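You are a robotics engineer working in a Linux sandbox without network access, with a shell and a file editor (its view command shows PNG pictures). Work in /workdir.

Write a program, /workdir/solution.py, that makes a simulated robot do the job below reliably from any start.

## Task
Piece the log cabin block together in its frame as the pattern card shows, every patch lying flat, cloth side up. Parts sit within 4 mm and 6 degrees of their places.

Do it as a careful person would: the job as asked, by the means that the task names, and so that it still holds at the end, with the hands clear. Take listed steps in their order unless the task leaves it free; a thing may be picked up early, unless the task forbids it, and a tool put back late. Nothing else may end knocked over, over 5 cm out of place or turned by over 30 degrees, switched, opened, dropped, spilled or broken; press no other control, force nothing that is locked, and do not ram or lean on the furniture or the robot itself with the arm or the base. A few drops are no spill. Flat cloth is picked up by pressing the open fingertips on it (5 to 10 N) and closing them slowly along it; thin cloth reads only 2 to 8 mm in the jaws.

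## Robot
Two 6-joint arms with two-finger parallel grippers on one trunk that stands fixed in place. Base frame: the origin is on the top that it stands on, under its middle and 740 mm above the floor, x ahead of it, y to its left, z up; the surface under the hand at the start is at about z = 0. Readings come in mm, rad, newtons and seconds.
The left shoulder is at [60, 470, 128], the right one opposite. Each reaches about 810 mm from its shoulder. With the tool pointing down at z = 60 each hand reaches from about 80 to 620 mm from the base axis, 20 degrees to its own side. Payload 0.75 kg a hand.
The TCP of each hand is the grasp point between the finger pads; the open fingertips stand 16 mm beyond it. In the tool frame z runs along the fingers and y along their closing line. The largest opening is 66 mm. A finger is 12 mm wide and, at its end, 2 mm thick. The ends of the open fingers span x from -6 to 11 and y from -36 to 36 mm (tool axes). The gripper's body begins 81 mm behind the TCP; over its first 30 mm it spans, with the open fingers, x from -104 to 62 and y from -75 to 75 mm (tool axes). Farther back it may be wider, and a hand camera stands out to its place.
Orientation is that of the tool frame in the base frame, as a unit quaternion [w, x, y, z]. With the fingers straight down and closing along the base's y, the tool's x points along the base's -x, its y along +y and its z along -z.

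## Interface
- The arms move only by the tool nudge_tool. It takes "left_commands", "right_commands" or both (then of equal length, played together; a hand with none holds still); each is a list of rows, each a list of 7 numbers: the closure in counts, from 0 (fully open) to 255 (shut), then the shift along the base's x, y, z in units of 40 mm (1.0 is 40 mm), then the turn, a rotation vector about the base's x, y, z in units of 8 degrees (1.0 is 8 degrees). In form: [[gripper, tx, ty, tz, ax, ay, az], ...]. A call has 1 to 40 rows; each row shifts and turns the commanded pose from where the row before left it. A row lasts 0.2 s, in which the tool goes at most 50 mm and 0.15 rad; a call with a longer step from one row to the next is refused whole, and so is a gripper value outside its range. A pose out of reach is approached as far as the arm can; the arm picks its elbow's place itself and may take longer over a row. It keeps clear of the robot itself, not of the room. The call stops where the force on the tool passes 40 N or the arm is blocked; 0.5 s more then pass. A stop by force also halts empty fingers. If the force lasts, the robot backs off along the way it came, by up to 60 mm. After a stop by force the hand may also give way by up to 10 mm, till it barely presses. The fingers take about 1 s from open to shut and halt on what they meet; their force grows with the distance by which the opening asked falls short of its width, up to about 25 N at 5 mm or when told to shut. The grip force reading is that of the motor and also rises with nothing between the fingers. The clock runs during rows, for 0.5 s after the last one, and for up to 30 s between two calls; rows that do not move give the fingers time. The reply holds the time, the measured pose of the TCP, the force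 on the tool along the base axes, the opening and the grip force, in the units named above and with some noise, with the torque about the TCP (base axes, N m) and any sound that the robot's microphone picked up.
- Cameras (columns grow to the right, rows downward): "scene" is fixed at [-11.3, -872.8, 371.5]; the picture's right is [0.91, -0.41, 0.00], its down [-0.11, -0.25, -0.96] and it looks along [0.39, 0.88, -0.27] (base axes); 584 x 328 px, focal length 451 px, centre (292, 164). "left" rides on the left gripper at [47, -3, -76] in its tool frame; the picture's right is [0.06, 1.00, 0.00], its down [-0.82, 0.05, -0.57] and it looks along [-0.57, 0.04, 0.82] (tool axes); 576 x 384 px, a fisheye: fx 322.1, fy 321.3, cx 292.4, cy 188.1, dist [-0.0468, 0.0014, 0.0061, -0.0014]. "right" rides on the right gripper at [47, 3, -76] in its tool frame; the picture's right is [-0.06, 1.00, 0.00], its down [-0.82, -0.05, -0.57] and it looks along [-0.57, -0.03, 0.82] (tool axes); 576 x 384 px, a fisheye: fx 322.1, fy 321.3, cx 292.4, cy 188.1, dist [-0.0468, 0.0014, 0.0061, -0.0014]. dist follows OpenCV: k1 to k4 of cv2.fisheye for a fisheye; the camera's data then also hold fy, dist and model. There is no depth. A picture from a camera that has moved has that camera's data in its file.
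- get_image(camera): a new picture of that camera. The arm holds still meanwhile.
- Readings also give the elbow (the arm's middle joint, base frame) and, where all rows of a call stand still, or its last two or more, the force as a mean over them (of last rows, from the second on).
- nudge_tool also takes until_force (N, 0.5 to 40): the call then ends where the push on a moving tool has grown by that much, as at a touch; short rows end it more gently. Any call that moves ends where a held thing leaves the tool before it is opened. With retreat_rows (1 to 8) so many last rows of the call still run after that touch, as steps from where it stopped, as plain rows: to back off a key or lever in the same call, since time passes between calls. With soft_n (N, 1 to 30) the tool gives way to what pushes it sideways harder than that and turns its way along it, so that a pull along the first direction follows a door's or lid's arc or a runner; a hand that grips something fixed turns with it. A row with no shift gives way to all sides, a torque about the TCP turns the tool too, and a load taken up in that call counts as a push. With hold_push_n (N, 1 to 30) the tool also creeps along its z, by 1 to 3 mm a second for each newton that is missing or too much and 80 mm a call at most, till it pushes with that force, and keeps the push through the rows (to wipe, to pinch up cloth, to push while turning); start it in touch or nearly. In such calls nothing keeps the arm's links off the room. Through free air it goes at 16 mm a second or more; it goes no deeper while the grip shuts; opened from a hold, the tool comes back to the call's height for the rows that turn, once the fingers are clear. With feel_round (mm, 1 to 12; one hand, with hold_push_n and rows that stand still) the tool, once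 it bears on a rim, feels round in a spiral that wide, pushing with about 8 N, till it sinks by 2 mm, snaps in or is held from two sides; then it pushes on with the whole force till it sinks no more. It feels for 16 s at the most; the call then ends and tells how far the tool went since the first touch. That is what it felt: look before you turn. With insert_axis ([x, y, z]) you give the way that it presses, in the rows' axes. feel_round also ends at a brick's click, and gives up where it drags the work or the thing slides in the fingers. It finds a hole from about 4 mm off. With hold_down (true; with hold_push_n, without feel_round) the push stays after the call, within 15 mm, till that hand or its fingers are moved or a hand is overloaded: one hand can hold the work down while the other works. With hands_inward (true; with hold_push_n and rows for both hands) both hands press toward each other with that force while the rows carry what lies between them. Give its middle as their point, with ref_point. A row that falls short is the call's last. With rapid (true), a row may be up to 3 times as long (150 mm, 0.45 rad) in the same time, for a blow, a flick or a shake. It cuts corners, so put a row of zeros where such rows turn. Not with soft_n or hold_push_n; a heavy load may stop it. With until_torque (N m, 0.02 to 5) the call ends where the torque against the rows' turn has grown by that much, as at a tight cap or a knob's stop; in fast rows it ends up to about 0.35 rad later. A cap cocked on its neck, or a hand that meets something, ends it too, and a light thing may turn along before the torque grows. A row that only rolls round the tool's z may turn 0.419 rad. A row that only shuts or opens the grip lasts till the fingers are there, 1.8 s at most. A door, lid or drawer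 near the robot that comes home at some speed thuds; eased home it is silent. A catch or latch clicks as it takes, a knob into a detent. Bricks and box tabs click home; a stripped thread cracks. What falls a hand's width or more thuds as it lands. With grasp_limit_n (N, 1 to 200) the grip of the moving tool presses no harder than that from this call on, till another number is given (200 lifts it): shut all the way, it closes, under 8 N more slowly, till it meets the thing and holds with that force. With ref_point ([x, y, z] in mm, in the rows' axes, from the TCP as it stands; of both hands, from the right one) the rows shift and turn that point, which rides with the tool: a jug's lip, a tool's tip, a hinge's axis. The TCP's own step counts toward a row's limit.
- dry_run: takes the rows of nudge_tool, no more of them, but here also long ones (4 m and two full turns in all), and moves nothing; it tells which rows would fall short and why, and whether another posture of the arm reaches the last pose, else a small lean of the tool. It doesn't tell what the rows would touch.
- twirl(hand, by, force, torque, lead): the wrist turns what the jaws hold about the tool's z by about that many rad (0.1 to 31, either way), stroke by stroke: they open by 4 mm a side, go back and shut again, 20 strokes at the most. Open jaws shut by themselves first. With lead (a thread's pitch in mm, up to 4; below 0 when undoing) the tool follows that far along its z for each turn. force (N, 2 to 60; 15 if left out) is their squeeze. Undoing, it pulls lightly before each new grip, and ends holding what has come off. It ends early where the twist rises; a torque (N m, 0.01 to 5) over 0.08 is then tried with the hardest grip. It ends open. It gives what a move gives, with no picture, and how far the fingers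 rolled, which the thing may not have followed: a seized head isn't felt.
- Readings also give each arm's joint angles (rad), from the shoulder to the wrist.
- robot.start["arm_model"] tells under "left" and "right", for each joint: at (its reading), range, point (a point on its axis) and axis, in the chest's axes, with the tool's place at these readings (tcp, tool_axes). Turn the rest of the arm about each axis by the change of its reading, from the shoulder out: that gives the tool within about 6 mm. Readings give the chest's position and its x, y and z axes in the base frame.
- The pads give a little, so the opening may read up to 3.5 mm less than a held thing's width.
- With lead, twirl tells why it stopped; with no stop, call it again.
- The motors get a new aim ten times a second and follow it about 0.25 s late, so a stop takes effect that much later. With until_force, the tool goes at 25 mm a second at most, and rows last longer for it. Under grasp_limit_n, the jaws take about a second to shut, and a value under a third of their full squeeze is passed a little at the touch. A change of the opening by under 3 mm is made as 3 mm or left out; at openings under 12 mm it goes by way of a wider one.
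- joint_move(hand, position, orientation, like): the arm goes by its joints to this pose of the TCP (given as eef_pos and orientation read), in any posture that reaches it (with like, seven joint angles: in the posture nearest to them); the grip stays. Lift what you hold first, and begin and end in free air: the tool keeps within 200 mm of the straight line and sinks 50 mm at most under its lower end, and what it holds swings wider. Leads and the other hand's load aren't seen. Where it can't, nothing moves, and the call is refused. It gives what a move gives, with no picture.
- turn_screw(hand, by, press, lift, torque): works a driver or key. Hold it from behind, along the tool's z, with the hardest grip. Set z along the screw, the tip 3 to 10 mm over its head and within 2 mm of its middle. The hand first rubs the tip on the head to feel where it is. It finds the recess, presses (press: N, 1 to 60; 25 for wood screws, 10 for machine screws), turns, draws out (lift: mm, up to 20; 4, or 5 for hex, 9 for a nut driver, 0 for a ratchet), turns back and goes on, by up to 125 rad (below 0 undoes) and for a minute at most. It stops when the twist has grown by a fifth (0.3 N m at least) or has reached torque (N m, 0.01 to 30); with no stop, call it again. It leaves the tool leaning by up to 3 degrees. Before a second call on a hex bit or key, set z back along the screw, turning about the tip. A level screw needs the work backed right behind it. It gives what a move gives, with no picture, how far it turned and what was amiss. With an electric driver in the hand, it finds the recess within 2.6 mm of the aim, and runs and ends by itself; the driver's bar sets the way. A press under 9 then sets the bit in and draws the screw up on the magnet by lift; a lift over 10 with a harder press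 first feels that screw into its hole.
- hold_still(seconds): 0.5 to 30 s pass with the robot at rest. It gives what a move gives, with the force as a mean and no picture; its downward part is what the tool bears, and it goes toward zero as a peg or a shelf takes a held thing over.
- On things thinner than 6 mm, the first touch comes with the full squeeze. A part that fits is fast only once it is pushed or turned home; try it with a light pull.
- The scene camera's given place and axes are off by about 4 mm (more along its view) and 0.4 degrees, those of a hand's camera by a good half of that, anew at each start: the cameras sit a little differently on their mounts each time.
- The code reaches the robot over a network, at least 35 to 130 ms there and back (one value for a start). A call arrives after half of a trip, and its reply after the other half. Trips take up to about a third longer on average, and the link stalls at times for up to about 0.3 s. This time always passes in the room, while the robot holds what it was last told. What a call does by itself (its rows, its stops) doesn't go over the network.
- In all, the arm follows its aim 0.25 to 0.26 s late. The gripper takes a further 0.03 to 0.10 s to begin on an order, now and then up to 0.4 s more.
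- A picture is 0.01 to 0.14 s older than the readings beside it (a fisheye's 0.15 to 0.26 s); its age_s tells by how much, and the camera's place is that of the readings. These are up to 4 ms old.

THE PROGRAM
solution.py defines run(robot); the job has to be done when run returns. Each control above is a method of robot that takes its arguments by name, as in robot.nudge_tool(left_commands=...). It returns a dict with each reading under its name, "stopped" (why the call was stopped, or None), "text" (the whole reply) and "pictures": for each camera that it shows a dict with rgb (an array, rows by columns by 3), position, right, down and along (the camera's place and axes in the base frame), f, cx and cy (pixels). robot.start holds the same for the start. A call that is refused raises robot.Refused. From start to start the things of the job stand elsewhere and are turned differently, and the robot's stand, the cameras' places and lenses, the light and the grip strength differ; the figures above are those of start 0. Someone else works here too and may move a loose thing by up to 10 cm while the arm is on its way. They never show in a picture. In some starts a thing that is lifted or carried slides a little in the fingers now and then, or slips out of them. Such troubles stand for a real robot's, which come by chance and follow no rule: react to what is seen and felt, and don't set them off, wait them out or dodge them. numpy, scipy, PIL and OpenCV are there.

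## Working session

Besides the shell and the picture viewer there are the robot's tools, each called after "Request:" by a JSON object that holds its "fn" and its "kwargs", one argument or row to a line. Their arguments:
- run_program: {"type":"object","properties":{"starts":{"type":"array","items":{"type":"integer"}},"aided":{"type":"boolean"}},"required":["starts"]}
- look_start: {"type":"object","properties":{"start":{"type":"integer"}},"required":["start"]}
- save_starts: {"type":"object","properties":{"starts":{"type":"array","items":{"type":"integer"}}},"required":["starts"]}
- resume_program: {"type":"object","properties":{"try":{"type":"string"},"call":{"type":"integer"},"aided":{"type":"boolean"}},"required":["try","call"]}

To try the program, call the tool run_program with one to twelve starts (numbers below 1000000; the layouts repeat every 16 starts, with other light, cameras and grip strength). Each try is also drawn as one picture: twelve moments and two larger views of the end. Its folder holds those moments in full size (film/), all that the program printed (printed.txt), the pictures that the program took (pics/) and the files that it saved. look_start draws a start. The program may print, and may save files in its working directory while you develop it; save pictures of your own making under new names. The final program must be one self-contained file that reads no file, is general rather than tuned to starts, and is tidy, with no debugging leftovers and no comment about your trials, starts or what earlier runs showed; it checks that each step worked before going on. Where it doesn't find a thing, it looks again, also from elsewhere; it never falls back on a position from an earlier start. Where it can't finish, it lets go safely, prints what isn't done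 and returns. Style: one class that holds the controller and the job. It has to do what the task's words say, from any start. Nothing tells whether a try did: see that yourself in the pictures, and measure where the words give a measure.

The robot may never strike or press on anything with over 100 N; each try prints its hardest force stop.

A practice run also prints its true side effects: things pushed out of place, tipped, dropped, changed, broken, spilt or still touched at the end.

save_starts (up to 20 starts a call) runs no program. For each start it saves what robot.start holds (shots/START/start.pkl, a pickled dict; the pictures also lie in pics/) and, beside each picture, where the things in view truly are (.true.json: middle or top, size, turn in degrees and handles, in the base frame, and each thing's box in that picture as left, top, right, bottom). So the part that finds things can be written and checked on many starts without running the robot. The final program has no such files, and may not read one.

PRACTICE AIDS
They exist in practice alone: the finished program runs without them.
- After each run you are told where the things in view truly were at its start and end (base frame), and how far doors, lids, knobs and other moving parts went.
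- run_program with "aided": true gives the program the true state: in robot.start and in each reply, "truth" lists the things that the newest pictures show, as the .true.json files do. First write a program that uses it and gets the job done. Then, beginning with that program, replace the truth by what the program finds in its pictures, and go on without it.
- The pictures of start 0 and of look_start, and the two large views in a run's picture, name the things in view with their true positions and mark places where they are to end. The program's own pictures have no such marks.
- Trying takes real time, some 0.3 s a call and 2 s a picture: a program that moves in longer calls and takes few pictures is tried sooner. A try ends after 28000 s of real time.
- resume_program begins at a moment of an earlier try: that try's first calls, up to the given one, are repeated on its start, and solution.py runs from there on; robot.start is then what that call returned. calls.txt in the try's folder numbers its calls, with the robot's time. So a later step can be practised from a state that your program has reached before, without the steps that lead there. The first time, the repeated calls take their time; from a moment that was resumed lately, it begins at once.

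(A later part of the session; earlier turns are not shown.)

```bash
cd /workdir; cat src/a_head.py src/b_arm.py
```

```text
"""Piece a log cabin block together in its frame, as the pattern card shows.

Every picture of a hand camera is matched against a box model of the frame and
the patches. One Kalman filter learns from it where these lie and how each arm's
readings are off. The patches are laid from the outer round inward, each
measured in the hand, let into its slot and checked there.
Lengths are in mm, angles in rad, and a pose is a pair (position, axes).
"""
import itertools
import time
from contextlib import contextmanager, suppress
from functools import lru_cache
from types import SimpleNamespace

import cv2
import numpy as np
from scipy.ndimage import gaussian_filter1d
from scipy.spatial.transform import Rotation

# The block: each patch's length in cells and its colour relative to the table's.
PITCH, WIDTH, THICK, BACKING = 28.0, 27.0, 18.0, 3.0
CLOTHS = {
    "red": (1, (0.97, 0.36, 0.42)), "cream": (1, (1.27, 1.33, 1.36)),
    "yellow": (2, (1.20, 1.11, 0.48)), "green": (2, (0.46, 0.82, 0.60)),
    "teal": (3, (0.31, 0.78, 0.95)), "pink": (3, (1.23, 0.93, 1.22)),
    "white": (4, (1.31, 1.45, 1.72)), "blue": (4, (0.33, 0.52, 1.06)),
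    "purple": (5, (0.56, 0.41, 0.98)), "orange": (5, (1.30, 0.95, 0.57)),
    "beige": (6, (1.07, 1.01, 0.92)), "brown": (6, (0.60, 0.46, 0.43)),
    "black": (7, (0.33, 0.35, 0.43)),
}
TABLE_COLOUR, PAPER_COLOUR = (1.0, 1.0, 1.0), (1.38, 1.44, 1.62)
RIM_COLOUR, FLOOR_COLOUR, WOOD_COLOUR = (0.56, 0.46, 0.42), (0.96, 0.91, 0.80), (1.05, 0.98, 0.87)
SIDE_TONE, SHADE = 0.73, 0.68           # a box's sides are this much darker, and upright faces again
BEVEL = np.array([0.2, 0.15, 1.3])      # by this much a box looks smaller than it is
INNER, OUTER, FLOOR = 99.0, 117.0, 8.0  # the frame's half widths and its floor's height
BRACKET = (55.0, 140.0)                 # its corner brackets lie between these half widths
FOOT, FOOT_HEIGHT = 115.0, 85.0         # the hand has to stay out of this cylinder round an arm's foot
TABLE_REACH = 680.0                     # how far aside patches are sought
RARITY = {"cloth": 0.0, "wood": 0.15, "side": 0.2}  # what speaks against each face being up

# The card: half its size, its slope, and the middle and cell size of its drawing.
CARD_HALF, CARD_SLOPE = np.array([151.0, 210.0, 1.0]), np.radians(62)
DRAWING_AT, DRAWING_CELL = np.array([4.0, -72.0]), 34.4

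# The hand, in tool axes. Finger outlines are given from the pad's face outward.
FULL_OPENING = 65.9
TIP = np.array([4.0, 0.0, 15.7])
TIP_EDGES = np.array([[(12.8, 7.1, -1.4), (9.0, 0.85, 15.65)], [(9.0, 0, 15.65), (-1.1, 0, 15.65)],
                      [(-1.1, 0, 15.65), (-4.5, 0, -4.35)]])
FINGER = np.array([(9, 0, 16), (22, 25, -35), (29, 21, -48), (28, 27, -52), (20, 32, -56),
                   (0, 70, -60), (-40, 70, -70), (-40, 0, -70), (-14, 0, -50), (-1.1, 0, 16)])
HAND_BODY = np.array([*itertools.product((-22, 22), range(-77, 78, 22), (-72, -100)),     # the fingers' rail
                      *itertools.product(range(-108, -20, 21), (-24, 24), (-97, -142)),  # the bracket
                      *itertools.product((42, 62), (-10, 10), (-74, -97)),               # the camera
                      *itertools.product((-42, 0, 42), (-42, 0, 42), (-150, -200))], float)
FINGER_HULL = np.array([(-2, 3, 16), (10, 3, 16), (-14, 15, -17), (20, 15, -17), (-28, 27, -50), (28, 27, -50)])
CORNERS = np.array(list(itertools.product((-1, 1), repeat=3)))
AROUND = np.radians(range(0, 360, 30))
DOWN = np.diag([-1.0, 1.0, -1.0])
GAZES = np.array([(-0.47, 0, 0.883), (-0.26, 0, 0.966)])  # lines of sight between and before the fingertips

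# An arm: its joints among the readings, their give (rad per N m) and their friction (rad).
JOINTS = [0, 1, 3, 4, 5, 6]
GIVE = np.array([0, 2.2, 3.3, 20, 20, 0]) * 1e-3
FRICTION = np.array([2.8, 0.5, 0.5, 2.2, 3.5, 2.4]) * 1e-3
FRICTION_PER_LOAD = np.array([0, 1.8, 1.8, 0, 0, 0]) * 1e-3
STOP_SCATTER = np.array([1.5, 2.5, 4, 2.5, 4, 3]) * 1e-3

# What the filter learns about an arm, and how far each figure may be off at first.
OFFSETS, MOUNT, BASE, LINKS, LOCAL = (slice(0, 6), slice(6, 12), slice(12, 18), slice(18, 20),
                                      slice(20, 26))
ARM_DOUBT = np.array([0.02, 0.02, 0.02, 0.04, 0.04, 0.05, 2, 2, 2.5, 0.005, 0.005, 0.005,
                      5, 4, 2, 0.007, 0.007, 0.002, 2, 2, 0.6, 0.6, 0.5, 0.002, 0.002, 0.002])
AS_READ = np.zeros(len(ARM_DOUBT))

GRAIN, SPAN = PITCH / 10, 320           # a picture laid out on a plane: pixel size and side
GRIP_DEPTH = 8.0                        # how far the fingertips reach down a patch's sides
FINGER_ROOM = (7, 17, 0)                # what the fingers need round a patch that they put down
ROLL = np.radians(52)                   # how far the hand tilts a patch to roll it over
CARRY_HEIGHT = 55.0                     # nothing travels lower than this
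PRESS = 6.0                             # the force (N) on a patch that is drawn along
OUTWARD = (0.0, 1.5, 1.8, 1.3)          # each round lies this far out, to leave room in the middle
STATIONS = np.array([(x, side * y, THICK) for side in (-1, 1)
                     for x, y in ((480, 150), (500, 400), (320, 290), (220, 420), (170, 150))])

# How a patch may shift and turn, in its own axes and per mm of doubt: lying flat, and held.
RESTING = np.array([1, 1, 0.1, 0.002, 0.002, 0.03])
HELD = np.array([1, 0.2, 0.5, 0.005, 0.015, 0.005])


class Trouble(Exception):
    """A step did not work; the job may still go on in another way."""


@contextmanager
def reported():
    """Print a Trouble and go on."""
    try:
        yield
    except Trouble as trouble:
        print(trouble)


def by_cost(option):
    return option.cost


# ---------------------------------------------------------------- poses and boxes


def turn(vector):
    """The axes after a turn by this rotation vector."""
    return cv2.Rodrigues(np.asarray(vector, float))[0]


def turn_of(axes):
    return Rotation.from_matrix(axes).as_rotvec()


def about_y(angle):
    c, s = np.cos(angle), np.sin(angle)
    return np.array([[c, 0, s], [0, 1, 0], [-s, 0, c]])


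def about_z(angle):
    c, s = np.cos(angle), np.sin(angle)
    return np.array([[c, -s, 0], [s, c, 0], [0, 0, 1]])


def yaw_of(axes):
    return np.arctan2(axes[1, 0], axes[0, 0])


def wrap(angle, period):
    return (angle + period / 2) % period - period / 2


def compose(a, b):
    return a[0] + a[1] @ b[0], a[1] @ b[1]


def invert(pose):
    return -pose[1].T @ pose[0], pose[1].T


def carry(pose, points):
    """Points given in a pose's own axes, in the axes that the pose is given in."""
    return pose[0] + points @ pose[1].T


def shifted(pose, twist):
    """A pose after a twist: a shift and a rotation vector, six figures in all."""
    return pose[0] + twist[:3], turn(twist[3:]) @ pose[1]


def twist_to(a, b):
    return np.r_[b[0] - a[0], turn_of(b[1] @ a[1].T)]


def twists(pose_of, values):
    """How a pose shifts and turns with each of the values it depends on."""
    base = pose_of(values)
    return np.array([twist_to(base, pose_of(values + 1e-5 * e)) for e in np.eye(len(values))]).T * 1e5


def raised(pose, height):
    return pose[0] + [0, 0, height], pose[1]


def spun(pose, angle):
    return pose[0], pose[1] @ about_z(angle)


def lying(patch, x, y, yaw, base=0.0):
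    """The pose of a patch that lies flat at this height."""
    return np.array([x, y, base + patch.half[2]]), about_z(yaw)


def painted(colour):
    """The colours of a box's faces, in the order -x, +x, -y, +y, -z, +z."""
    return np.outer([SIDE_TONE] * 5 + [1], colour)


def shape(patch, up):
    """The box that a patch is with its "cloth", a "side" or its "wood" backing up."""
    section = (THICK, WIDTH) if up == "side" else (WIDTH, THICK)
    colours = painted(patch.cloth)
    colours[4] = WOOD_COLOUR
    colours = colours[{"cloth": [0, 1, 2, 3, 4, 5], "side": [0, 1, 4, 5, 3, 2], "wood": [0, 1, 3, 2, 5, 4]}[up]]
    return dict(up=up, half=np.array([patch.cells * PITCH - 1, *section]) / 2, colours=colours,
                bevel=BEVEL + [0, BACKING / 2 * (up == "side"), 0])


def log_cabin(quarter, sense):
    """The slots (x, y, yaw) of a log cabin block, from its middle round and round outward."""
    low, high, slots = np.zeros(2), np.zeros(2), [(0.0, 0.0, 0.0)]
    for strip in range(len(CLOTHS) - 1):
        side = (quarter + sense * strip) % 4
        axis, edge = side % 2, high if side < 2 else low
        edge[axis] += 1 if side < 2 else -1
        middle = (low + high) / 2
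        middle[axis] = edge[axis]
        slots.append((*(middle * PITCH), np.pi / 2 * (1 - axis)))
    return slots


def lattice(*values):
    """Every combination of one value from each list, as the rows of an array."""
    return np.array(list(itertools.product(*map(np.atleast_1d, values))), float)


def corners(half):
    return CORNERS * half


@lru_cache(None)
def hand_hull(opening):
    """Points round the hand at this opening, in tool axes."""
    finger = FINGER_HULL + [0, opening / 2, 0]
    return np.vstack([HAND_BODY, finger, finger * [1, -1, 1]])


def tool_axes(yaw, lean):
    """Fingers down and closing across the yaw; a positive lean points them along it."""
    return about_z(yaw) @ about_y(-lean) @ DOWN


def heading_of(tool):
    """The yaw from which tool_axes makes the axes of this pose."""
    return yaw_of(-tool[1])


# ----------------------------------------------------------------------- pictures


def camera_of(picture):
    """The camera's pose as it is read."""
    u, _, v = np.linalg.svd(np.array([picture["right"], picture["down"], picture["along"]]).T)
    return np.array(picture["position"], float), u @ v


def lens_stretch(lens, angle):
    return 1 + sum(k * angle ** (2 * i + 2) for i, k in enumerate(lens["dist"]))


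def project(lens, camera, points):
    """The pixels at which a fisheye camera sees the points."""
    seen = (points - camera[0]) @ camera[1]
    radius = np.hypot(seen[..., 0], seen[..., 1]) + 1e-9
    angle = np.minimum(np.arctan2(radius, seen[..., 2]), 1.4)
    scale = angle * lens_stretch(lens, angle) / radius
    return seen[..., :2] * scale[..., None] * [lens["f"], lens["fy"]] + [lens["cx"], lens["cy"]]


def rays(lens, camera, pixels):
    """The directions in which a fisheye camera's pixels look."""
    flat = (pixels - [lens["cx"], lens["cy"]]) / [lens["f"], lens["fy"]]
    radius = angle = np.linalg.norm(flat, axis=-1, keepdims=True) + 1e-9
    for _ in range(5):
        angle = radius / lens_stretch(lens, angle)
    return np.concatenate([flat / radius * np.sin(angle), np.cos(angle)], -1) @ camera[1].T


def cast(origin, directions, boxes):
    """For each ray the first box that it meets, on which face, and how far off."""
    axes, halves = np.array([b.pose[1] for b in boxes]), np.array([b.half for b in boxes])
    start = np.array([(origin - b.pose[0]) @ b.pose[1] for b in boxes])
    step = np.einsum("mji,nj->nmi", axes, directions) + 1e-12
    a, b = (-halves - start) / step, (halves - start) / step
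    entries = np.minimum(a, b)
    entry = entries.max(-1)
    entry = np.where((entry > 0) & (entry < np.maximum(a, b).min(-1)), entry, 1e6)
    each, first = np.arange(len(directions)), entry.argmin(1)
    axis = entries[each, first].argmax(-1)
    return first, 2 * axis + (step[each, first, axis] < 0), entry[each, first]


def render(origin, directions, boxes):
    """What each ray should show."""
    first, face, distance = cast(origin, directions, boxes)
    return SimpleNamespace(first=first, face=face, distance=distance,
                           colours=np.array([box.colours for box in boxes])[first, face],
                           level=np.array([box.level for box in boxes])[first, face])


def sample(image, pixels, **options):
    """The image's values at pixels given in an array of any shape."""
    at = pixels.reshape(len(pixels), -1, 2).astype(np.float32)
    values = cv2.remap(image, at[..., 0], at[..., 1], cv2.INTER_LINEAR, **options)
    return values.reshape(pixels.shape[:-1] + image.shape[2:])


def log_colour(colour):
    return np.log(colour + 10.0)


def colour_error(seen, due):
    """How two colours differ: in brightness, and (squared) in hue."""
    error = log_colour(seen) - log_colour(due)
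    brightness = error.mean(-1)
    return brightness, ((error - brightness[..., None]) ** 2).sum(-1)


def unlikeness(seen, colour):
    """From 0 to 1: how little what is seen is like a colour, in dimmer or brighter light."""
    misfits = []
    for light in (0.6, 0.8, 1.0, 1.25):
        brightness, hue = colour_error(seen, np.minimum(light * colour, 255).astype(np.float32))
        misfits.append(hue / 0.07 ** 2 + (brightness / 0.15) ** 2 + (np.log(light) / 0.4) ** 2)
    return 1 - 1 / (1 + np.min(misfits, axis=0) / 4)


def moved_by(image, columns, rows=0):
    """The image with each pixel taken from so many columns and rows farther on."""
    return np.roll(image, (-rows, -columns), (0, 1))


def turned(image, yaw):
    """A laid-out picture in axes turned by this yaw."""
    matrix = cv2.getRotationMatrix2D(((SPAN - 1) / 2,) * 2, float(np.degrees(yaw)), 1)
    return cv2.warpAffine(image.astype(np.float32), matrix, (SPAN, SPAN))


@lru_cache(None)
def edge_stretches(half):
    """A box's eight level edges in stretches of five points, clockwise, and the edge of each."""
    stretches, edges = [], []
    for edge, (axis, side, level) in enumerate(itertools.product((0, 1), (-1, 1), (-1, 1))):
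        count, end = round(half[axis] / 4.5), side * (1 - 2 * axis) * (half[axis] - 1.5)
        points = np.zeros((count, 5, 3))
        points[..., axis] = np.linspace(-end, end, count * 5).reshape(-1, 5)
        points[..., 1 - axis], points[..., 2] = side * half[1 - axis], level * half[2]
        stretches.append(points)
        edges += [edge] * count
    return np.concatenate(stretches), np.array(edges)


def normals_of(pixels):
    """The outward direction across each stretch of an outline in a picture."""
    along = pixels[:, -1] - pixels[:, 0]
    return along[:, ::-1] * [1, -1] / (np.linalg.norm(along, axis=1, keepdims=True) + 1e-9)


def colour_steps(image, hidden, pixels, due, shaded, reach):
    """Across each stretch: the offsets of colour steps, and how likely the inner colour ends there."""
    offsets = np.arange(-reach - 3.0, reach + 4)
    points = np.concatenate([pixels, (pixels[:, 1:] + pixels[:, :-1]) / 2], 1)
    grid = points[:, :, None] + normals_of(pixels)[:, None, None] * offsets[:, None]
    covered = sample(hidden, grid[:, :5:2], borderValue=1).any(1)
    # Dark cloth has a pale print and pale cloth a dark one; these ranks leave the print out.
    ranked = np.sort(sample(image, grid, borderMode=cv2.BORDER_REPLICATE), 1)
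    profile = np.where(due[0].min(1)[:, None, None] > 100, ranked[:, 4:7].mean(1), ranked[:, :3].mean(1))
    slope = np.linalg.norm(gaussian_filter1d(profile, 0.6, 1, order=1), axis=-1)
    before, here, after = slope[:, 2:-4], slope[:, 3:-3], slope[:, 4:-2]
    peak = (here > before) & (here >= after) & (here > 1.5) & ~covered[:, 1:-5] & ~covered[:, 5:-1]
< truncated lines 356-416 >
...+ arm.crook, np.arctan2(hand[1, 2], hand[0, 2]),
                       np.arccos(hand[2, 2]), np.arctan2(hand[2, 1], -hand[2, 0])])
    joints = joints * arm.signs - arm.errors[OFFSETS]
    inside = (joints > arm.limits[:, 0] + 0.07) & (joints < arm.limits[:, 1] - 0.07)
    return joints if inside.all() and joints[4] > 0.3 else None


def gravity_load(arm, joints):
    """The torque of the arm's own weight on each joint, in N m."""
    def energy(q):
        elbow, wrist, tool = limb_points(arm, q, AS_READ)
        return 9.81e-3 * (1.05 * elbow[2] + 0.85 * wrist[2] + 0.45 * tool[0][2])
    level = energy(joints)
    return np.array([level - energy(joints + 1e-4 * e) for e in np.eye(6)]) * 1e4


def softness(arm, joints):
    """How far the joints let the tool yield upward, in mm per N."""
    return GIVE @ twists(lambda q: tool_pose(arm, q, AS_READ), joints)[2] ** 2 / 1000


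class Quilter:
    """The controller and the job."""

    def __init__(self, robot):
        self.robot = robot
        self.arms = [self.new_arm(name, number) for number, name in enumerate(("left", "right"))]
        # The filter's state is each arm's errors and each body's pose; an index tells which figures are whose.
        indices = (slice(first, first + 6) for first in itertools.count(2 * len(ARM_DOUBT), 6))
        self.frame = SimpleNamespace(name="frame", index=next(indices), pose=None, holder=None)
        self.patches = [self.new_patch(name, next(indices)) for name in CLOTHS]
        self.doubt = np.diag(np.r_[ARM_DOUBT, ARM_DOUBT, np.ones(6 + 6 * len(self.patches))] ** 2)
        self.card = None    # the pattern card's pose
        self.active = None  # the arm at work; the other one is parked
        self.read(robot.start)
        for arm in self.arms:
            self.aim_afresh(arm)
            arm.last_look, arm.blind = arm.joints, self.finger_mask(arm, FULL_OPENING)

    def new_arm(self, name, number):
        """An arm's build, its camera and its state, from what the robot tells at the start."""
        start = self.robot.start
        model = {key: np.array(value, float) for key, value in start["arm_model"][name].items()}
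        shoulder, elbow, wrist = model["point"][[1, 3, 5]]
        upper, side = elbow - shoulder, np.sign(model["axis"][0, 2])
        ahead = np.cross(model["axis"][1], [0, 0, 1])
        return SimpleNamespace(
            name=name, signs=np.array([side, 1, 1, side, 1, side]), limits=model["range"][JOINTS],
            shoulder=shoulder + start["chest position"], hand=np.linalg.norm(model["tcp"] - wrist),
            links=np.linalg.norm([upper, wrist - elbow], axis=1),
            crook=np.arctan2(upper @ ahead, upper[2]) - model["at"][1],
            mount=compose(invert(self.read_pose(start, name)), camera_of(start["pictures"][name])),
            index=slice(number * len(ARM_DOUBT), (number + 1) * len(ARM_DOUBT)), errors=AS_READ.copy(),
            friction=np.ones(6), lens=start["pictures"][name], grip=0, load=None)

    @staticmethod
    def new_patch(name, index):
        cells, colour = CLOTHS[name]
        patch = SimpleNamespace(
            name=name, cells=cells, cloth=np.array(colour), index=index,
            slot=None,              # where it belongs: x, y and yaw in the frame's axes
            pose=None,              # in its holder's tool axes while it is held; None while it is lost
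            holder=None,
            hints=[],               # where to search for it first
            roll_axis=np.zeros(3),  # about which axis it was last rolled over
            unsure=False,           # it was touched and has not been measured since
            waiting=False,          # it can be moved only once other patches have made room
            tries=0, drags=0,
            balks=0)                # failed picks in a row
        vars(patch).update(shape(patch, "cloth"))
        return patch

    # ------------------------------------------------------------------ moving

    @staticmethod
    def read_pose(reply, name):
        axes = Rotation.from_quat(np.roll(reply[name + "_orientation"], -1)).as_matrix()
        return np.array(reply[name + "_eef_pos"], float), axes

    @staticmethod
    def refine_joints(arm, pose):
        """Sharpen the coarse joint readings with the tool's pose as it is read."""
        weights = np.array([10, 10, 10, 1200, 1200, 1200.0])
        slopes = twists(lambda q: tool_pose(arm, q, AS_READ), arm.joints) * weights[:, None]
        miss = twist_to(tool_pose(arm, arm.joints, AS_READ), pose) * weights
        arm.joints = arm.joints + np.linalg.solve(slopes.T @ slopes + 2000 ** 2 * np.eye(6), slopes.T @ miss)

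    def read(self, reply):
        for arm in self.arms:
            arm.joints = np.array(reply[arm.name + "_joint angles"])[JOINTS]
            arm.opening, arm.force = reply[arm.name + "_width"], reply[arm.name + "_contact_force"]
            self.refine_joints(arm, self.read_pose(reply, arm.name))

    @staticmethod
    def tool(arm):
        """The tool's true pose, so far as the arm's errors are known."""
        return tool_pose(arm, arm.joints, arm.errors)

    @staticmethod
    def aim_afresh(arm):
        """Take the commanded pose to be where the arm is, but for its sag."""
        arm.aim = tool_pose(arm, arm.joints - GIVE * gravity_load(arm, arm.joints), AS_READ)
        arm.lag_doubt = np.diag([3, 3, 6, 0.01, 0.01, 0.01] + [0.25] * 6) ** 2

    def play(self, arm, rows):
        """Run rows of nudge_tool; a stop or a patch that leaves the fingers is raised as Trouble."""
        for first in range(0, len(rows), 40):
            try:
                reply = self.robot.nudge_tool(**{arm.name + "_commands": rows[first:first + 40]})
            except self.robot.Refused as refusal:
                raise Trouble(f"the {arm.name} arm's move is refused: {refusal}") from None
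            self.read(reply)
            if reply["stopped"]:
                arm.aim = self.read_pose(reply, arm.name)
                arm.lag_doubt[:6, :6] += np.diag([3, 3, 4, 0.01, 0.01, 0.01]) ** 2
            if arm.load and arm.opening < THICK - 5:
                self.lose(arm.load, "slipped out of the fingers")
            if reply["stopped"]:
                raise Trouble(f"the {arm.name} arm {reply['stopped']}")

    @staticmethod
    def closure(opening):
        return round(255 * (1 - opening / FULL_OPENING))

    def set_opening(self, arm, opening):
        arm.grip = self.closure(opening)
        self.play(arm, [[arm.grip, 0, 0, 0, 0, 0, 0]])

    def follow(self, arm, path, learn=True):
        """Go through joint positions, aiming past each by the joints' sag and friction."""
        rows, start, last, push = [], arm.joints, arm.joints, np.zeros(6)
        for joints in path:
            load = gravity_load(arm, joints)
            push = np.clip(push + (joints - last) / 0.0007, -1, 1)
            drag = push * (FRICTION + FRICTION_PER_LOAD * np.abs(load))
            order = joints - GIVE * load + drag * arm.friction
            aim = tool_pose(arm, order, AS_READ)
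            step = twist_to(arm.aim, aim)
            count = 1 + int(max(np.linalg.norm(step[:3]) / 48, np.linalg.norm(step[3:]) / 0.145))
            rows += [[arm.grip, *(step / count / np.repeat([40, np.radians(8)], 3)).tolist()]] * count
            arm.aim, last = aim, joints
        self.play(arm, rows)
        if learn:
            stuck = (np.abs(push) == 1) & (np.abs(arm.joints - start) < 0.0004)
            self.learn_lag(arm, order, drag, arm.joints - last - 0.002 * push * stuck,
                           min(1.0, np.abs(last - start).max() / 0.5))

    @staticmethod
    def learn_lag(arm, order, drag, miss, far):
        """From where the joints came to rest, correct the commanded pose and their friction."""
        doubt = arm.lag_doubt
        doubt[:6, :6] += np.diag(np.repeat([0.4 + 1.5 * far, 0.001 + 0.003 * far], 3) ** 2)
        slopes = np.c_[np.linalg.inv(twists(lambda q: tool_pose(arm, q, AS_READ), order)), -np.diag(drag)]
        scatter = np.diag((STOP_SCATTER * (1 + far)) ** 2)
        sureness = np.linalg.inv(slopes @ doubt @ slopes.T + scatter)
        gain = doubt @ slopes.T @ sureness
        change = gain @ miss / max(1, np.sqrt(miss @ sureness @ miss) / 4)
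        arm.aim = shifted(arm.aim, change[:6])
        arm.friction = np.clip(arm.friction + change[6:], 0.4, 2.0)
        arm.lag_doubt = doubt - gain @ slopes @ doubt

    @staticmethod
    def hull(arm, opening):
        """Points round the hand and what it holds, in tool axes."""
        hand = hand_hull(round(opening))
        return np.vstack([hand, carry(arm.load.pose, corners(arm.load.half))]) if arm.load else hand

    def room(self, arm, pose, opening):
        """How far the hand at this pose keeps from the card, the trunk and the arms' feet."""
        points = carry(pose, self.hull(arm, opening))
        if self.card is None:
            to_card = 470 + 0.5 * points[:, 2] - points[:, 0]
        else:
            x, y, z = carry(invert(self.card), points).T
            to_card = np.max([np.abs(y) - CARD_HALF[1] - 15, x - CARD_HALF[0] - 15, z], axis=0)
        posts = np.array([(0, 0)] + [other.shoulder[:2] for other in self.arms])
        to_posts = np.linalg.norm(points[:, None, :2] - posts, axis=-1)
        to_feet = np.maximum(to_posts[:, 1:] - FOOT, points[:, 2:] - FOOT_HEIGHT)
        return min(to_card.min(), to_posts.min() - 55, to_feet.min())

    def strain(self, arm, pose, opening, room=6):
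        """How awkward a pose is for the arm, if it can be had with this much room at all."""
        joints = joints_for(arm, raised(pose, 15))
        free = -np.inf if joints is None else self.room(arm, pose, opening)
        if free < room:
            return np.inf
        excess = [(0.75 + arm.crook - joints[2]) / 0.3, (abs(joints[3]) - 1.0) / 0.5, (0.8 - joints[4]) / 0.3,
                  (abs(joints[5]) - 2.5) / 0.4, (30 - free) / 15]
        return np.square(np.maximum(excess, 0)).sum() + 0.02 * abs(joints[5])

    @staticmethod
    def within_reach(arm, pose, stray=150):
        """Joints for this pose, or for the nearest one toward the arm's easy reach."""
        outward = np.r_[pose[0][:2] - arm.shoulder[:2], 0]
        outward *= np.sign(np.linalg.norm(outward) - 350) / np.linalg.norm(outward)
        for pull in range(0, stray, 4):
            joints = joints_for(arm, (pose[0] - pull * outward, pose[1]))
            if joints is not None:
                return joints
        raise Trouble(f"the {arm.name} arm cannot reach {pose[0].round()}")

    def glide(self, arm, pose, learn=True, stray=14):
        """A short, nearly straight move."""
        goal = self.within_reach(arm, pose, stray)
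        count = 2 + int(np.linalg.norm(pose[0] - self.tool(arm)[0]) / 12)
        count = max(count, int(np.abs(goal - arm.joints).max() / 0.08))
        self.follow(arm, np.linspace(arm.joints, goal, count + 1)[1:], learn)

    def settle(self, arm, pose, level=0.6, height=1.2, tries=6, learn=True):
        """Glide till the fingertips and what they hold are within these margins of the pose."""
        points = carry(arm.load.pose, corners(arm.load.half)) if arm.load else TIP[None]
        for attempt in range(tries + 1):
            miss = carry(pose, points) - carry(self.tool(arm), points)
            if np.abs(miss[:, :2]).max() < level and abs(miss[:, 2].mean()) < height:
                return True
            if attempt < tries:
                self.glide(arm, pose, learn)
        return False

    def land(self, arm, pose, level):
        """Settle at a pose from above; if something keeps the hand off it, that is Trouble."""
        if not (self.settle(arm, pose, level, 0.7, tries=3) or self.settle(arm, pose, 2 * level, 2.2, tries=2)):
            raise Trouble(f"the {arm.name} hand does not get down to {pose[0].round()}")

    def rise(self, arm):
        """Lift the hand, and what it holds, clear of the patches."""
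        tool = self.tool(arm)
        low = carry(tool, self.hull(arm, arm.opening))[:, 2].min()
        if low < CARRY_HEIGHT - 10:
            self.glide(arm, raised(tool, CARRY_HEIGHT - low), stray=150)

    def route(self, arm, goal):
        """A way to the goal's joints that is no lower than its ends, with a detour where room is short."""
        hull, ends = self.hull(arm, arm.opening), [self.tool(arm), tool_pose(arm, goal, arm.errors)]
        lows = [carry(end, hull)[:, 2].min() for end in ends]
        distance, angle = np.linalg.norm(twist_to(*ends).reshape(2, 3), axis=1)
        stride, angle = 22 if arm.load else 30, max(angle, np.abs(goal - arm.joints).max())
        swing = max(distance, stride * angle / 0.1, 1)
        needed = min(15, *(self.room(arm, end, arm.opening) - 2 for end in ends))
        for detour, bearing in [(0, 0), *itertools.product(range(30, 300, 30), np.radians((180, 90, -90, 0)))]:
            legs = np.cumsum([0, detour, swing, detour])
            count = 3 + int(legs[-1] / stride)
            speeds = np.minimum(np.minimum(np.arange(1, count + 1), np.arange(count, 0, -1)), 3)
            path = []
            with suppress(Trouble):
                for gone in legs[-1] * np.cumsum(speeds)[:-1] / speeds.sum():
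                    t, out = np.interp(gone, legs, (0, 0, 1, 1)), np.interp(gone, legs, (0, detour, detour, 0))
                    position, axes = tool_pose(arm, arm.joints + t * (goal - arm.joints), arm.errors)
                    low = carry((position, axes), hull)[:, 2].min()
                    position[2] += max(0, np.interp(t, (0, 1), lows) - low)
                    aside = about_z(bearing + np.arctan2(*(position - arm.shoulder)[1::-1]))[:, 0]
                    path.append(self.within_reach(arm, (position + out * aside, axes)))
                if all(self.room(arm, tool_pose(arm, joints, arm.errors), arm.opening) > needed for joints in path):
                    return path + [goal]
        raise Trouble(f"the {arm.name} arm finds no free way")

    def travel(self, arm, goal):
        """Swing to the goal's joints, high over the patches and clear of the card."""
        self.rise(arm)
        self.follow(arm, self.route(arm, goal))
        position = tool_pose(arm, goal, arm.errors)[0]
        if np.linalg.norm(self.tool(arm)[0] - position) > 20:
            self.aim_afresh(arm)
            raise Trouble(f"the {arm.name} arm fell short of {position.round()}")

    def park(self, arm):
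        """Fold the arm back on its own side, high over the table."""
        position = arm.shoulder + [240, 0, 130]
        if np.linalg.norm(self.tool(arm)[0] - position) > 40:
            self.travel(arm, self.within_reach(arm, (position, tool_axes(0, 0))))

    def take_turn(self, arm):
        """Make room for one arm to work."""
        for other in self.arms:
            if other is not arm:
                self.park(other)
        self.active = arm
```

```bash
cd /workdir; cat src/e_job.py
```

```text
    # ---------------------------------------------------------------- planning

    def heights(self, points, without, level=np.inf):
        """The height of whatever lies at these places, but for one patch and what lies above its level."""
        above = np.r_[points[:, :2].mean(0), 1e5]
        directions = np.c_[points[:, :2], np.full(len(points), THICK)] - above
        directions /= np.linalg.norm(directions, axis=1, keepdims=True)
        boxes = [box for box in self.boxes() if box.body is not without and box.pose[0][2] < level + 5]
        heights = above[2] + directions[:, 2] * cast(above, directions, boxes)[2]
        return heights + BEVEL[2] * (heights > FLOOR + 2)

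    def finger_room(self, pose, opening, patch):
        """How far the hand, from shut on a patch to this opening, keeps above everything else."""
        section = [(y, TIP[2]) for y in np.linspace(patch.half[1] + 0.5, opening / 2 + 3, 6)]
        section += [(opening / 2 + 3 + up / 2, TIP[2] - up) for up in (8, 16, 32)]
        points = [(x, y, z) for x in (-5, 0, 4, 8, 13) for y, z in section]
        points += [(x, opening / 2 + 30, -52) for x in (-28, 0, 28)]
        points = carry(pose, np.vstack([points, np.multiply(points, (1, -1, 1)), HAND_BODY]))
        return (points[:, 2] - self.heights(points, patch)).min()

    @staticmethod
    def holds(patch):
        """Ways to hold a patch: their cost, the opening and the tool's pose in the patch's axes."""
        alongs = [along for along in (0, -12, 12, -24, 24) if abs(along) < patch.half[0] - 12]
        grips = ((0, 19, GRIP_DEPTH), (1.5, 8, GRIP_DEPTH), (4, 8, GRIP_DEPTH - 3))
        for lean, along, (cost, play, depth) in itertools.product(np.radians(range(-25, 26, 5)), alongs, grips):
            axes = tool_axes(0, lean)
            tip = np.array([along, 0, patch.half[2] - depth + 2 * abs(np.sin(lean))])
            yield SimpleNamespace(cost=cost + (lean / 0.26) ** 2 + (along / 15) ** 2,
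                                  opening=2 * patch.half[1] + play, pose=(tip - axes @ TIP, axes))

    def effort(self, arm, patch, pose, hold, opening=None):
        """The strain of holding a patch so at a pose; with an opening, the fingers need room for it."""
        tool = compose(pose, hold.pose)
        strain = self.strain(arm, tool, opening or FULL_OPENING)
        return np.inf if strain < np.inf and opening and self.finger_room(tool, opening, patch) < 1 else strain

    def stance(self, arm, patch, pose, hold, taking):
        """The least effort among a patch's look-alike turns at a pose, and that turn."""
        spins = np.arange(0, 2 * np.pi - 0.1, np.pi / 2 if patch.half[0] == patch.half[1] else np.pi)
        return min((self.effort(arm, patch, spun(pose, spin), hold, taking and hold.opening), spin) for spin in spins)

    def can_take(self, patch, pose):
        """Whether a hand gets its fingers round a patch at this pose, in an ordinary way."""
        return any(self.stance(arm, patch, pose, hold, True)[0] < np.inf
                   for arm in self.arms for hold in self.holds(patch) if hold.cost < 2.5)

    def cheapest(self, arm, patch, start, goals):
        """For each goal, the arm's cheapest way to move the patch there from the start."""
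        takes = [(hold, *self.stance(arm, patch, start, hold, start is patch.pose)) for hold in self.holds(patch)]
        takes.sort(key=lambda take: take[0].cost + take[1])
        for goal in goals:
            best = SimpleNamespace(cost=np.inf)
            for hold, strain, spin in takes:
                if hold.cost + strain >= best.cost or np.linalg.norm(goal[0] - arm.shoulder) > 700:
                    break
                end_strain, end_spin = self.stance(arm, patch, goal, hold, False)
                if hold.cost + strain + end_strain < best.cost:
                    best = SimpleNamespace(cost=hold.cost + strain + end_strain, arm=arm, hold=hold, spin=spin,
                                           goal=spun(goal, end_spin), finish=self.lay)
            yield best

    def surroundings(self, patch, pose, margin=FINGER_ROOM):
        """The heights under a patch at this pose and within a margin round it."""
        grid = lattice(np.linspace(-1, 1, 4 + 2 * patch.cells), np.linspace(-1, 1, 5), 0)
        points = carry(pose, grid * (patch.half + margin))
        return np.maximum(self.heights(points, patch), FLOOR * self.on_bracket(points))

    def free_spots(self, patch, poses, margin=FINGER_ROOM):
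        """The poses among these at which the patch has the table or the frame's floor to itself."""
        for pose in poses:
            heights = self.surroundings(patch, pose, margin)
            if np.ptp(heights) < 1 and heights.max() < FLOOR + 1:
                yield raised(pose, heights.mean())

    def shared_spots(self, patch):
        """Free spots between the two arms."""
        grid = lattice(range(-14, 12), range(-20, 21), range(0, 180, 45)) * [PITCH / 2, PITCH / 2, np.radians(1)]
        poses = [compose(self.frame.pose, lying(patch, *spot)) for spot in grid]
        return list(self.free_spots(patch, [pose for pose in poses if abs(pose[0][1]) < 140]))

    def slot_pose(self, patch):
        return compose(self.frame.pose, lying(patch, *patch.slot, FLOOR))

    def plan(self, patch):
        """A patch's next move: to its slot, or first to where the other arm can take it; or None."""
        slot = self.slot_pose(patch)
        moves = [next(self.cheapest(arm, patch, patch.pose, [slot])) for arm in self.arms]
        if min(move.cost for move in moves) > 3:
            spots = self.shared_spots(patch)
            onward = np.min([[move.cost for move in self.cheapest(arm, patch, slot, spots)]
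                             for arm in self.arms], axis=0)
            for arm in self.arms:
                for move, rest in zip(self.cheapest(arm, patch, patch.pose, spots), onward):
                    move.cost, move.finish = move.cost + rest + 3, self.set_down
                    moves.append(move)
        best = min(moves, key=by_cost)
        return best if best.cost < np.inf else None

    @staticmethod
    def drawn_back(tilted, distance):
        """A tilted patch's pose, moved level by this distance toward the hand that holds it."""
        return tilted[0] + distance * tilted[1][:, 2] * [1, 1, 0] / np.sin(ROLL), tilted[1]

    def plan_roll(self, patch):
        """The move that stands a patch on an edge, its side at +y turning to the top; or None."""
        tilt = turn([ROLL, 0, 0])
        edge = (np.array([0, 0, np.abs(tilt[2]) @ patch.half - patch.half[2]]), tilt)
        best = SimpleNamespace(cost=np.inf)
        for arm in self.arms:
            grid = lattice(range(250, 501, 50), arm.shoulder[1] * np.linspace(0.4, 1.2, 7), AROUND)
            goals = [compose(spot, edge) for spot in self.free_spots(patch, [lying(patch, *spot) for spot in grid])]
            for spin in (0, np.pi):
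                start = spun(patch.pose, spin)
                take, hold = min(((hold.cost + self.effort(arm, patch, start, hold, hold.opening), hold)
                                  for hold in self.holds(patch)), key=lambda option: option[0])
                for goal in goals:
                    cost = take + np.linalg.norm(goal[0] - patch.pose[0]) / 300
                    if cost < best.cost:
                        cost += max(self.effort(arm, patch, spun(pose, spin), hold, 2 * patch.half[1] + 2)
                                    for pose in (goal, self.drawn_back(goal, 24)))
                    if cost < best.cost:
                        best = SimpleNamespace(cost=cost, arm=arm, hold=hold, spin=spin, goal=spun(goal, spin),
                                               finish=self.roll_over)
        return best if best.cost < np.inf else None

    def plan_drag(self, points, shift):
        """The easiest way to press on one of these points of a patch's top and draw it along by a shift."""
        options = []
        for arm, point, yaw, lean in itertools.product(self.arms, points, AROUND, np.radians(range(-30, 41, 10))):
            slip = 0.7 if lean else 0.15  # only upright fingers bear on their pads
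            stroke, axes = shift * min(1 / (1 - slip), WIDTH / np.hypot(*shift)), tool_axes(yaw, lean)
            pose = point - np.r_[slip * stroke / 2, 0] - axes @ TIP, axes
            cost = (self.strain(arm, pose, 0) + 8 * slip + (lean / 0.26) ** 2 + np.linalg.norm(point - points[0]) / 40
                    + (arm is not self.active) + 0.2 * abs(wrap(yaw - heading_of(self.tool(arm)), 2 * np.pi)))
            options.append(SimpleNamespace(cost=cost, arm=arm, pose=pose, stroke=stroke, shift=(1 - slip) * stroke))
        return min(options, key=by_cost)

    def in_frame(self, pose):
        return compose(invert(self.frame.pose), pose)

    def outward(self, patch):
        """The step by which a patch is to lie outside its slot, to leave room for those to come inside it."""
        if all(self.seated(other) for other in self.patches if other.cells < patch.cells or other.cells == 1):
            return np.zeros(2)
        place, half = np.array(patch.slot[:2]), np.abs(about_z(patch.slot[2]) @ patch.half)[:2]
        rounds = np.round(np.abs(place) / PITCH).astype(int)
        return np.sign(place) * np.take(OUTWARD, rounds) * (half < PITCH / 2)

    def squared(self, patch, place, axes):
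        """The pose of a patch at this place on the frame's floor, square with the frame and nearest to these axes."""
        yaw = np.pi / 2 * round((yaw_of(axes) - yaw_of(self.frame.pose[1])) / (np.pi / 2))
        return compose(self.frame.pose, lying(patch, *place, yaw, FLOOR))

    def way_in(self, patch, axes):
        """Where a patch goes down between its neighbours, and where it is then to lie."""
        place = np.array(patch.slot[:2])
        half = np.abs(about_z(patch.slot[2]) @ patch.half)[:2]
        low, high = half - INNER, INNER - half
        for other in self.patches:
            if other is not patch and other.pose is not None:
                points = carry(self.in_frame(other.pose), corners(other.half))[:, :2]
                first, last = points.min(0), points.max(0)
                for axis, across in ((0, 1), (1, 0)):
                    if max(first[across] - place[across], place[across] - last[across]) < half[across] - 6:
                        if first[axis] + last[axis] < 2 * place[axis]:
                            low[axis] = max(low[axis], last[axis] + half[axis])
                        else:
                            high[axis] = min(high[axis], first[axis] - half[axis])
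        home, poses = place + self.outward(patch), []
        for gap, stray in ((4.0, 4.0), (0.5, 2.2)):
            gap = np.minimum(gap, (high - low) / 2)
            spot = np.clip(np.clip(home, low + gap, high - gap), place - stray, place + stray)
            poses.append(self.squared(patch, spot, axes))
        return poses

    def misplacement(self, patch):
        """How far a patch is shifted (in the frame's axes) and turned from its slot."""
        position, axes = self.in_frame(patch.pose)
        period = np.pi / 2 if patch.cells == 1 else np.pi
        return position[:2] - patch.slot[:2], abs(wrap(yaw_of(axes) - patch.slot[2], period))

    def seated(self, patch):
        """Whether a patch is known to lie flat in its slot."""
        if patch.pose is None or patch.unsure or patch.holder or patch.up != "cloth":
            return False
        (shift, angle), flat = self.misplacement(patch), self.flat_pose(patch)
        return flat is not None and flat[0][2] < THICK + 1 and np.hypot(*shift) < 3.5 and angle < np.radians(4.5)

    def neat(self, patch):
        """Whether a seated patch may be left alone: it lies well, and leaves room for those to come inside it."""
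        (shift, angle), outward = self.misplacement(patch), self.outward(patch)
        wanted = np.hypot(*outward)
        lack = wanted - shift @ outward / wanted + angle * patch.half[0] if wanted else 0
        is_last = patch.cells == 1 or any(self.seated(other) for other in self.patches if other.cells < patch.cells)
        return patch.drags > 3 or np.hypot(*shift) < 2.8 and (lack < 1.7 or is_last or patch.drags > 1)

    # ---------------------------------------------------------------- handling

    def pick(self, patch, move):
        """Look at a patch closely, bring the fingers down round it and take it."""
        arm = move.arm

        def grip_pose(above):
            return compose(spun(patch.pose, move.spin), raised(move.hold.pose, above))

        def check(doubt):
            self.loosen(patch, doubt * RESTING)
            if not self.look(arm, patch):
                self.lose(patch, "is not where it was")

        patch.balks += 1
        self.face([arm], patch.pose[0], 160 + patch.half[0], heading_of(grip_pose(0)), 0.5)
        check(2.0)
        self.set_opening(arm, move.hold.opening)
        self.travel(arm, self.within_reach(arm, grip_pose(GRIP_DEPTH + 20)))
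        check(0.7)
        margin = min(3, move.hold.opening / 2 - patch.half[1] - 2)
        self.settle(arm, grip_pose(GRIP_DEPTH + 6), 0.7 * margin, 3, tries=3)
        patch.unsure = True
        self.land(arm, grip_pose(0), 1.5)
        self.set_opening(arm, 0)
        opening = arm.opening
        if abs(opening - 2 * patch.half[1] + 1.5) > 4:
            self.set_opening(arm, max(opening + 6, move.hold.opening))
            self.lose(patch, f"measures {opening} mm between the fingers")
        position, axes = compose(invert(self.tool(arm)), spun(patch.pose, move.spin))
        position[1] = 0
        self.put(patch, (position, about_y(np.arctan2(-axes[2, 0], axes[0, 0]))), (1, 0.6, 0.5, 0.02, 0.02, 0.015))
        patch.holder, patch.balks, arm.load = arm, 0, patch

    def watch(self, patch, doubt):
        """Measure how a patch sits in the fingers; it may have slid."""
        view, fits = self.snap(patch.holder), []
        for wider in (doubt, 4, 9):
            self.loosen(patch, wider * HELD)
            fits.append(self.match(view))
            if self.confirms(fits[-1], patch):
                return self.keep(fits[-1])
        if not self.confirms(fits[0], patch, ends=patch.cells == 1, least=0.35):
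            raise Trouble(f"the {patch.name} patch is not seen in the fingers")
        return self.keep(fits[0])

    @staticmethod
    def holding(patch, pose, lift):
        """The tool's pose that has the held patch so high over a pose."""
        return compose(raised(pose, lift), invert(patch.pose))

    def bring_over(self, patch, pose):
        """Carry the held patch to above a pose."""
        lift = CARRY_HEIGHT - carry(pose, corners(patch.half))[:, 2].min()
        self.travel(patch.holder, self.within_reach(patch.holder, self.holding(patch, pose, lift)))

    def let_go(self, patch):
        """Open the fingers a little and draw them up."""
        arm, (position, axes) = patch.holder, self.pose_of(patch)
        patch.holder = arm.load = None
        self.put(patch, lying(patch, *position[:2], yaw_of(axes), self.heights(position[None], patch)[0]), RESTING)
        self.set_opening(arm, 2 * patch.half[1] + 7)
        self.glide(arm, raised(self.tool(arm), 14))
        arm.grip = 0
        self.rise(arm)

    def set_down(self, patch, pose):
        """Put the held patch down at a free spot."""
        self.bring_over(patch, pose)
        self.settle(patch.holder, self.holding(patch, pose, 12), 3, 3, tries=2)
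        self.settle(patch.holder, self.holding(patch, pose, 1.5), 3, 1.5, tries=2)
        self.let_go(patch)

    def roll_over(self, patch, pose):
        """Stand the held patch on its edge; as the hand draws back, the upper finger pushes it over."""
        arm = patch.holder
        self.bring_over(patch, pose)
        self.watch(patch, 2.0)
        self.settle(arm, self.holding(patch, pose, 8), 3, 2, tries=3)
        self.land(arm, self.holding(patch, pose, 0), 3)
        steps = [self.holding(patch, self.drawn_back(pose, distance), -3) for distance in (0, 11, 24)]
        self.glide(arm, steps[0], learn=False)
        patch.roll_axis = np.cross([0, 0, 1], pose[1][:, 2])
        self.forget(patch, self.drawn_back(pose, 10)[0])
        self.set_opening(arm, 2 * patch.half[1] + 3)
        for step in steps[1:]:
            self.glide(arm, step, learn=False)
        self.rise(arm)

    def lay(self, patch, goal):
        """Let the held patch into its slot: a long one with one end first, up to the wall there."""
        arm, slide = patch.holder, 2.5 * (patch.cells > 2)
        entry, rest = self.way_in(patch, goal[1])

        def tipped(end, along, lift, rise=0.0):
            pivot, axes = patch.half * [end, 0, -1], about_y(end * rise / (2 * patch.half[0]))
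            return self.holding(patch, compose(entry, (pivot - axes @ pivot + [end * along, 0, 0], axes)), lift)

        end = min((1, -1), key=lambda end: self.strain(arm, tipped(end, 0, 0, THICK), WIDTH, 0))
        self.bring_over(patch, entry)
        for doubt, margin in ((2.0, 1.5), (0.8, 0.7)):
            self.watch(patch, doubt)
            entry, rest = self.way_in(patch, goal[1])
            self.settle(arm, tipped(end, -slide, THICK + 4), margin, 2, tries=5)
        lift = max(1.2, 1.5 - self.finger_room(self.holding(patch, rest, 0), WIDTH + 7, patch))
        if slide:
            for along, rise in ((-slide, THICK + 3 - lift), (slide, THICK + 3 - lift), (slide, 0)):
                self.glide(arm, tipped(end, along, lift, rise), learn=False)
        else:
            self.settle(arm, tipped(end, 0, lift), 2.5, 2, tries=2)
        self.settle(arm, self.holding(patch, rest, lift), 0.7, 1.2, tries=4)
        self.let_go(patch)
        for other in self.patches:
            other.waiting = False
            if self.seated(other):
                self.loosen(other, 0.5 * RESTING / [1, 1, 5, 1, 1, other.cells])

    def stroke(self, arm, pose, stroke):
        """From just above a pose, press the fingertips down, draw them along level and lift them."""
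        depth = np.clip(PRESS * softness(arm, arm.joints), 1.5, 8)
        for deeper in (0, 1.5, 3):
            self.glide(arm, raised(pose, -depth - deeper), learn=False)
            if arm.force[2] > PRESS:
                break
        pressed, lead = self.tool(arm), np.zeros(2)
        for _ in range(6):
            rest = stroke - (carry(self.tool(arm), TIP) - carry(pressed, TIP))[:2]
            if rest @ stroke < 0.3 * np.hypot(*stroke):
                break
            lead += rest
            self.glide(arm, shifted(pressed, np.r_[lead, -depth, 0, 0, 0]), learn=False)
        self.glide(arm, raised(self.tool(arm), 12), learn=False)

    def drag(self, patch, points, shift):
        """Draw a patch along under the shut fingertips, which press on one of these points."""
        move, patch.balks = self.plan_drag(points, shift), 0
        if move.cost == np.inf:
            raise Trouble(f"no hand reaches the {patch.name} patch")
        arm = move.arm
        self.take_turn(arm)
        self.rise(arm)
        self.set_opening(arm, 0)
        self.travel(arm, self.within_reach(arm, raised(move.pose, 35)))
        self.look(arm)
        patch.unsure = True
        self.land(arm, raised(move.pose, 5), 1.5)
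        self.stroke(arm, move.pose, move.stroke)
        patch.pose = shifted(patch.pose, np.r_[move.shift, 0, 0, 0, 0])
        self.rise(arm)

    @staticmethod
    def press_points(patch):
        """The middle of a patch's top and a point toward each end, in its own axes."""
        return lattice(np.array([0, -0.7, 0.7]) * (patch.half[0] - 13), 0, patch.half[2])

    def ease_in(self, patch):
        """Draw a patch that lies a little off, or is caught on an edge, into its slot."""
        points, patch.drags = self.press_points(patch), patch.drags + 1
        tops, axes = carry(patch.pose, points), patch.pose[1]
        if self.flat_pose(patch) is None:
            shift = (carry(self.way_in(patch, axes)[1], points) - tops)[0, :2]
            return self.drag(patch, tops[:1], shift + 2.5 * axes[:2, 2] / np.hypot(*axes[:2, 2]))
        shifts = (carry(self.squared(patch, patch.slot[:2] + self.outward(patch), axes), points) - tops)[:, :2]
        worst = np.argmax(np.hypot(*shifts.T) + [1, 0, 0])
        self.drag(patch, tops[[worst]], shifts[worst])

    def ease_out(self, patch):
        """Draw a patch that the fingers cannot get round toward a place where they can."""
        def drawback(shift):
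            poses = [shifted(patch.pose, np.r_[steps * shift, 0, 0, 0, 0]) for steps in (1, 2.5)]
            far = min(np.linalg.norm(poses[0][0] - arm.shoulder * [1, 0.7, 0] - [260, 0, 0]) for arm in self.arms)
            barred = sum(not self.can_take(patch, pose) for pose in poses)
            return self.surroundings(patch, poses[0]).sum() + far + 100 * barred

        shift = min((20 * about_z(angle)[:2, 0] for angle in AROUND), key=drawback)
        self.drag(patch, carry(patch.pose, self.press_points(patch)), shift)
```

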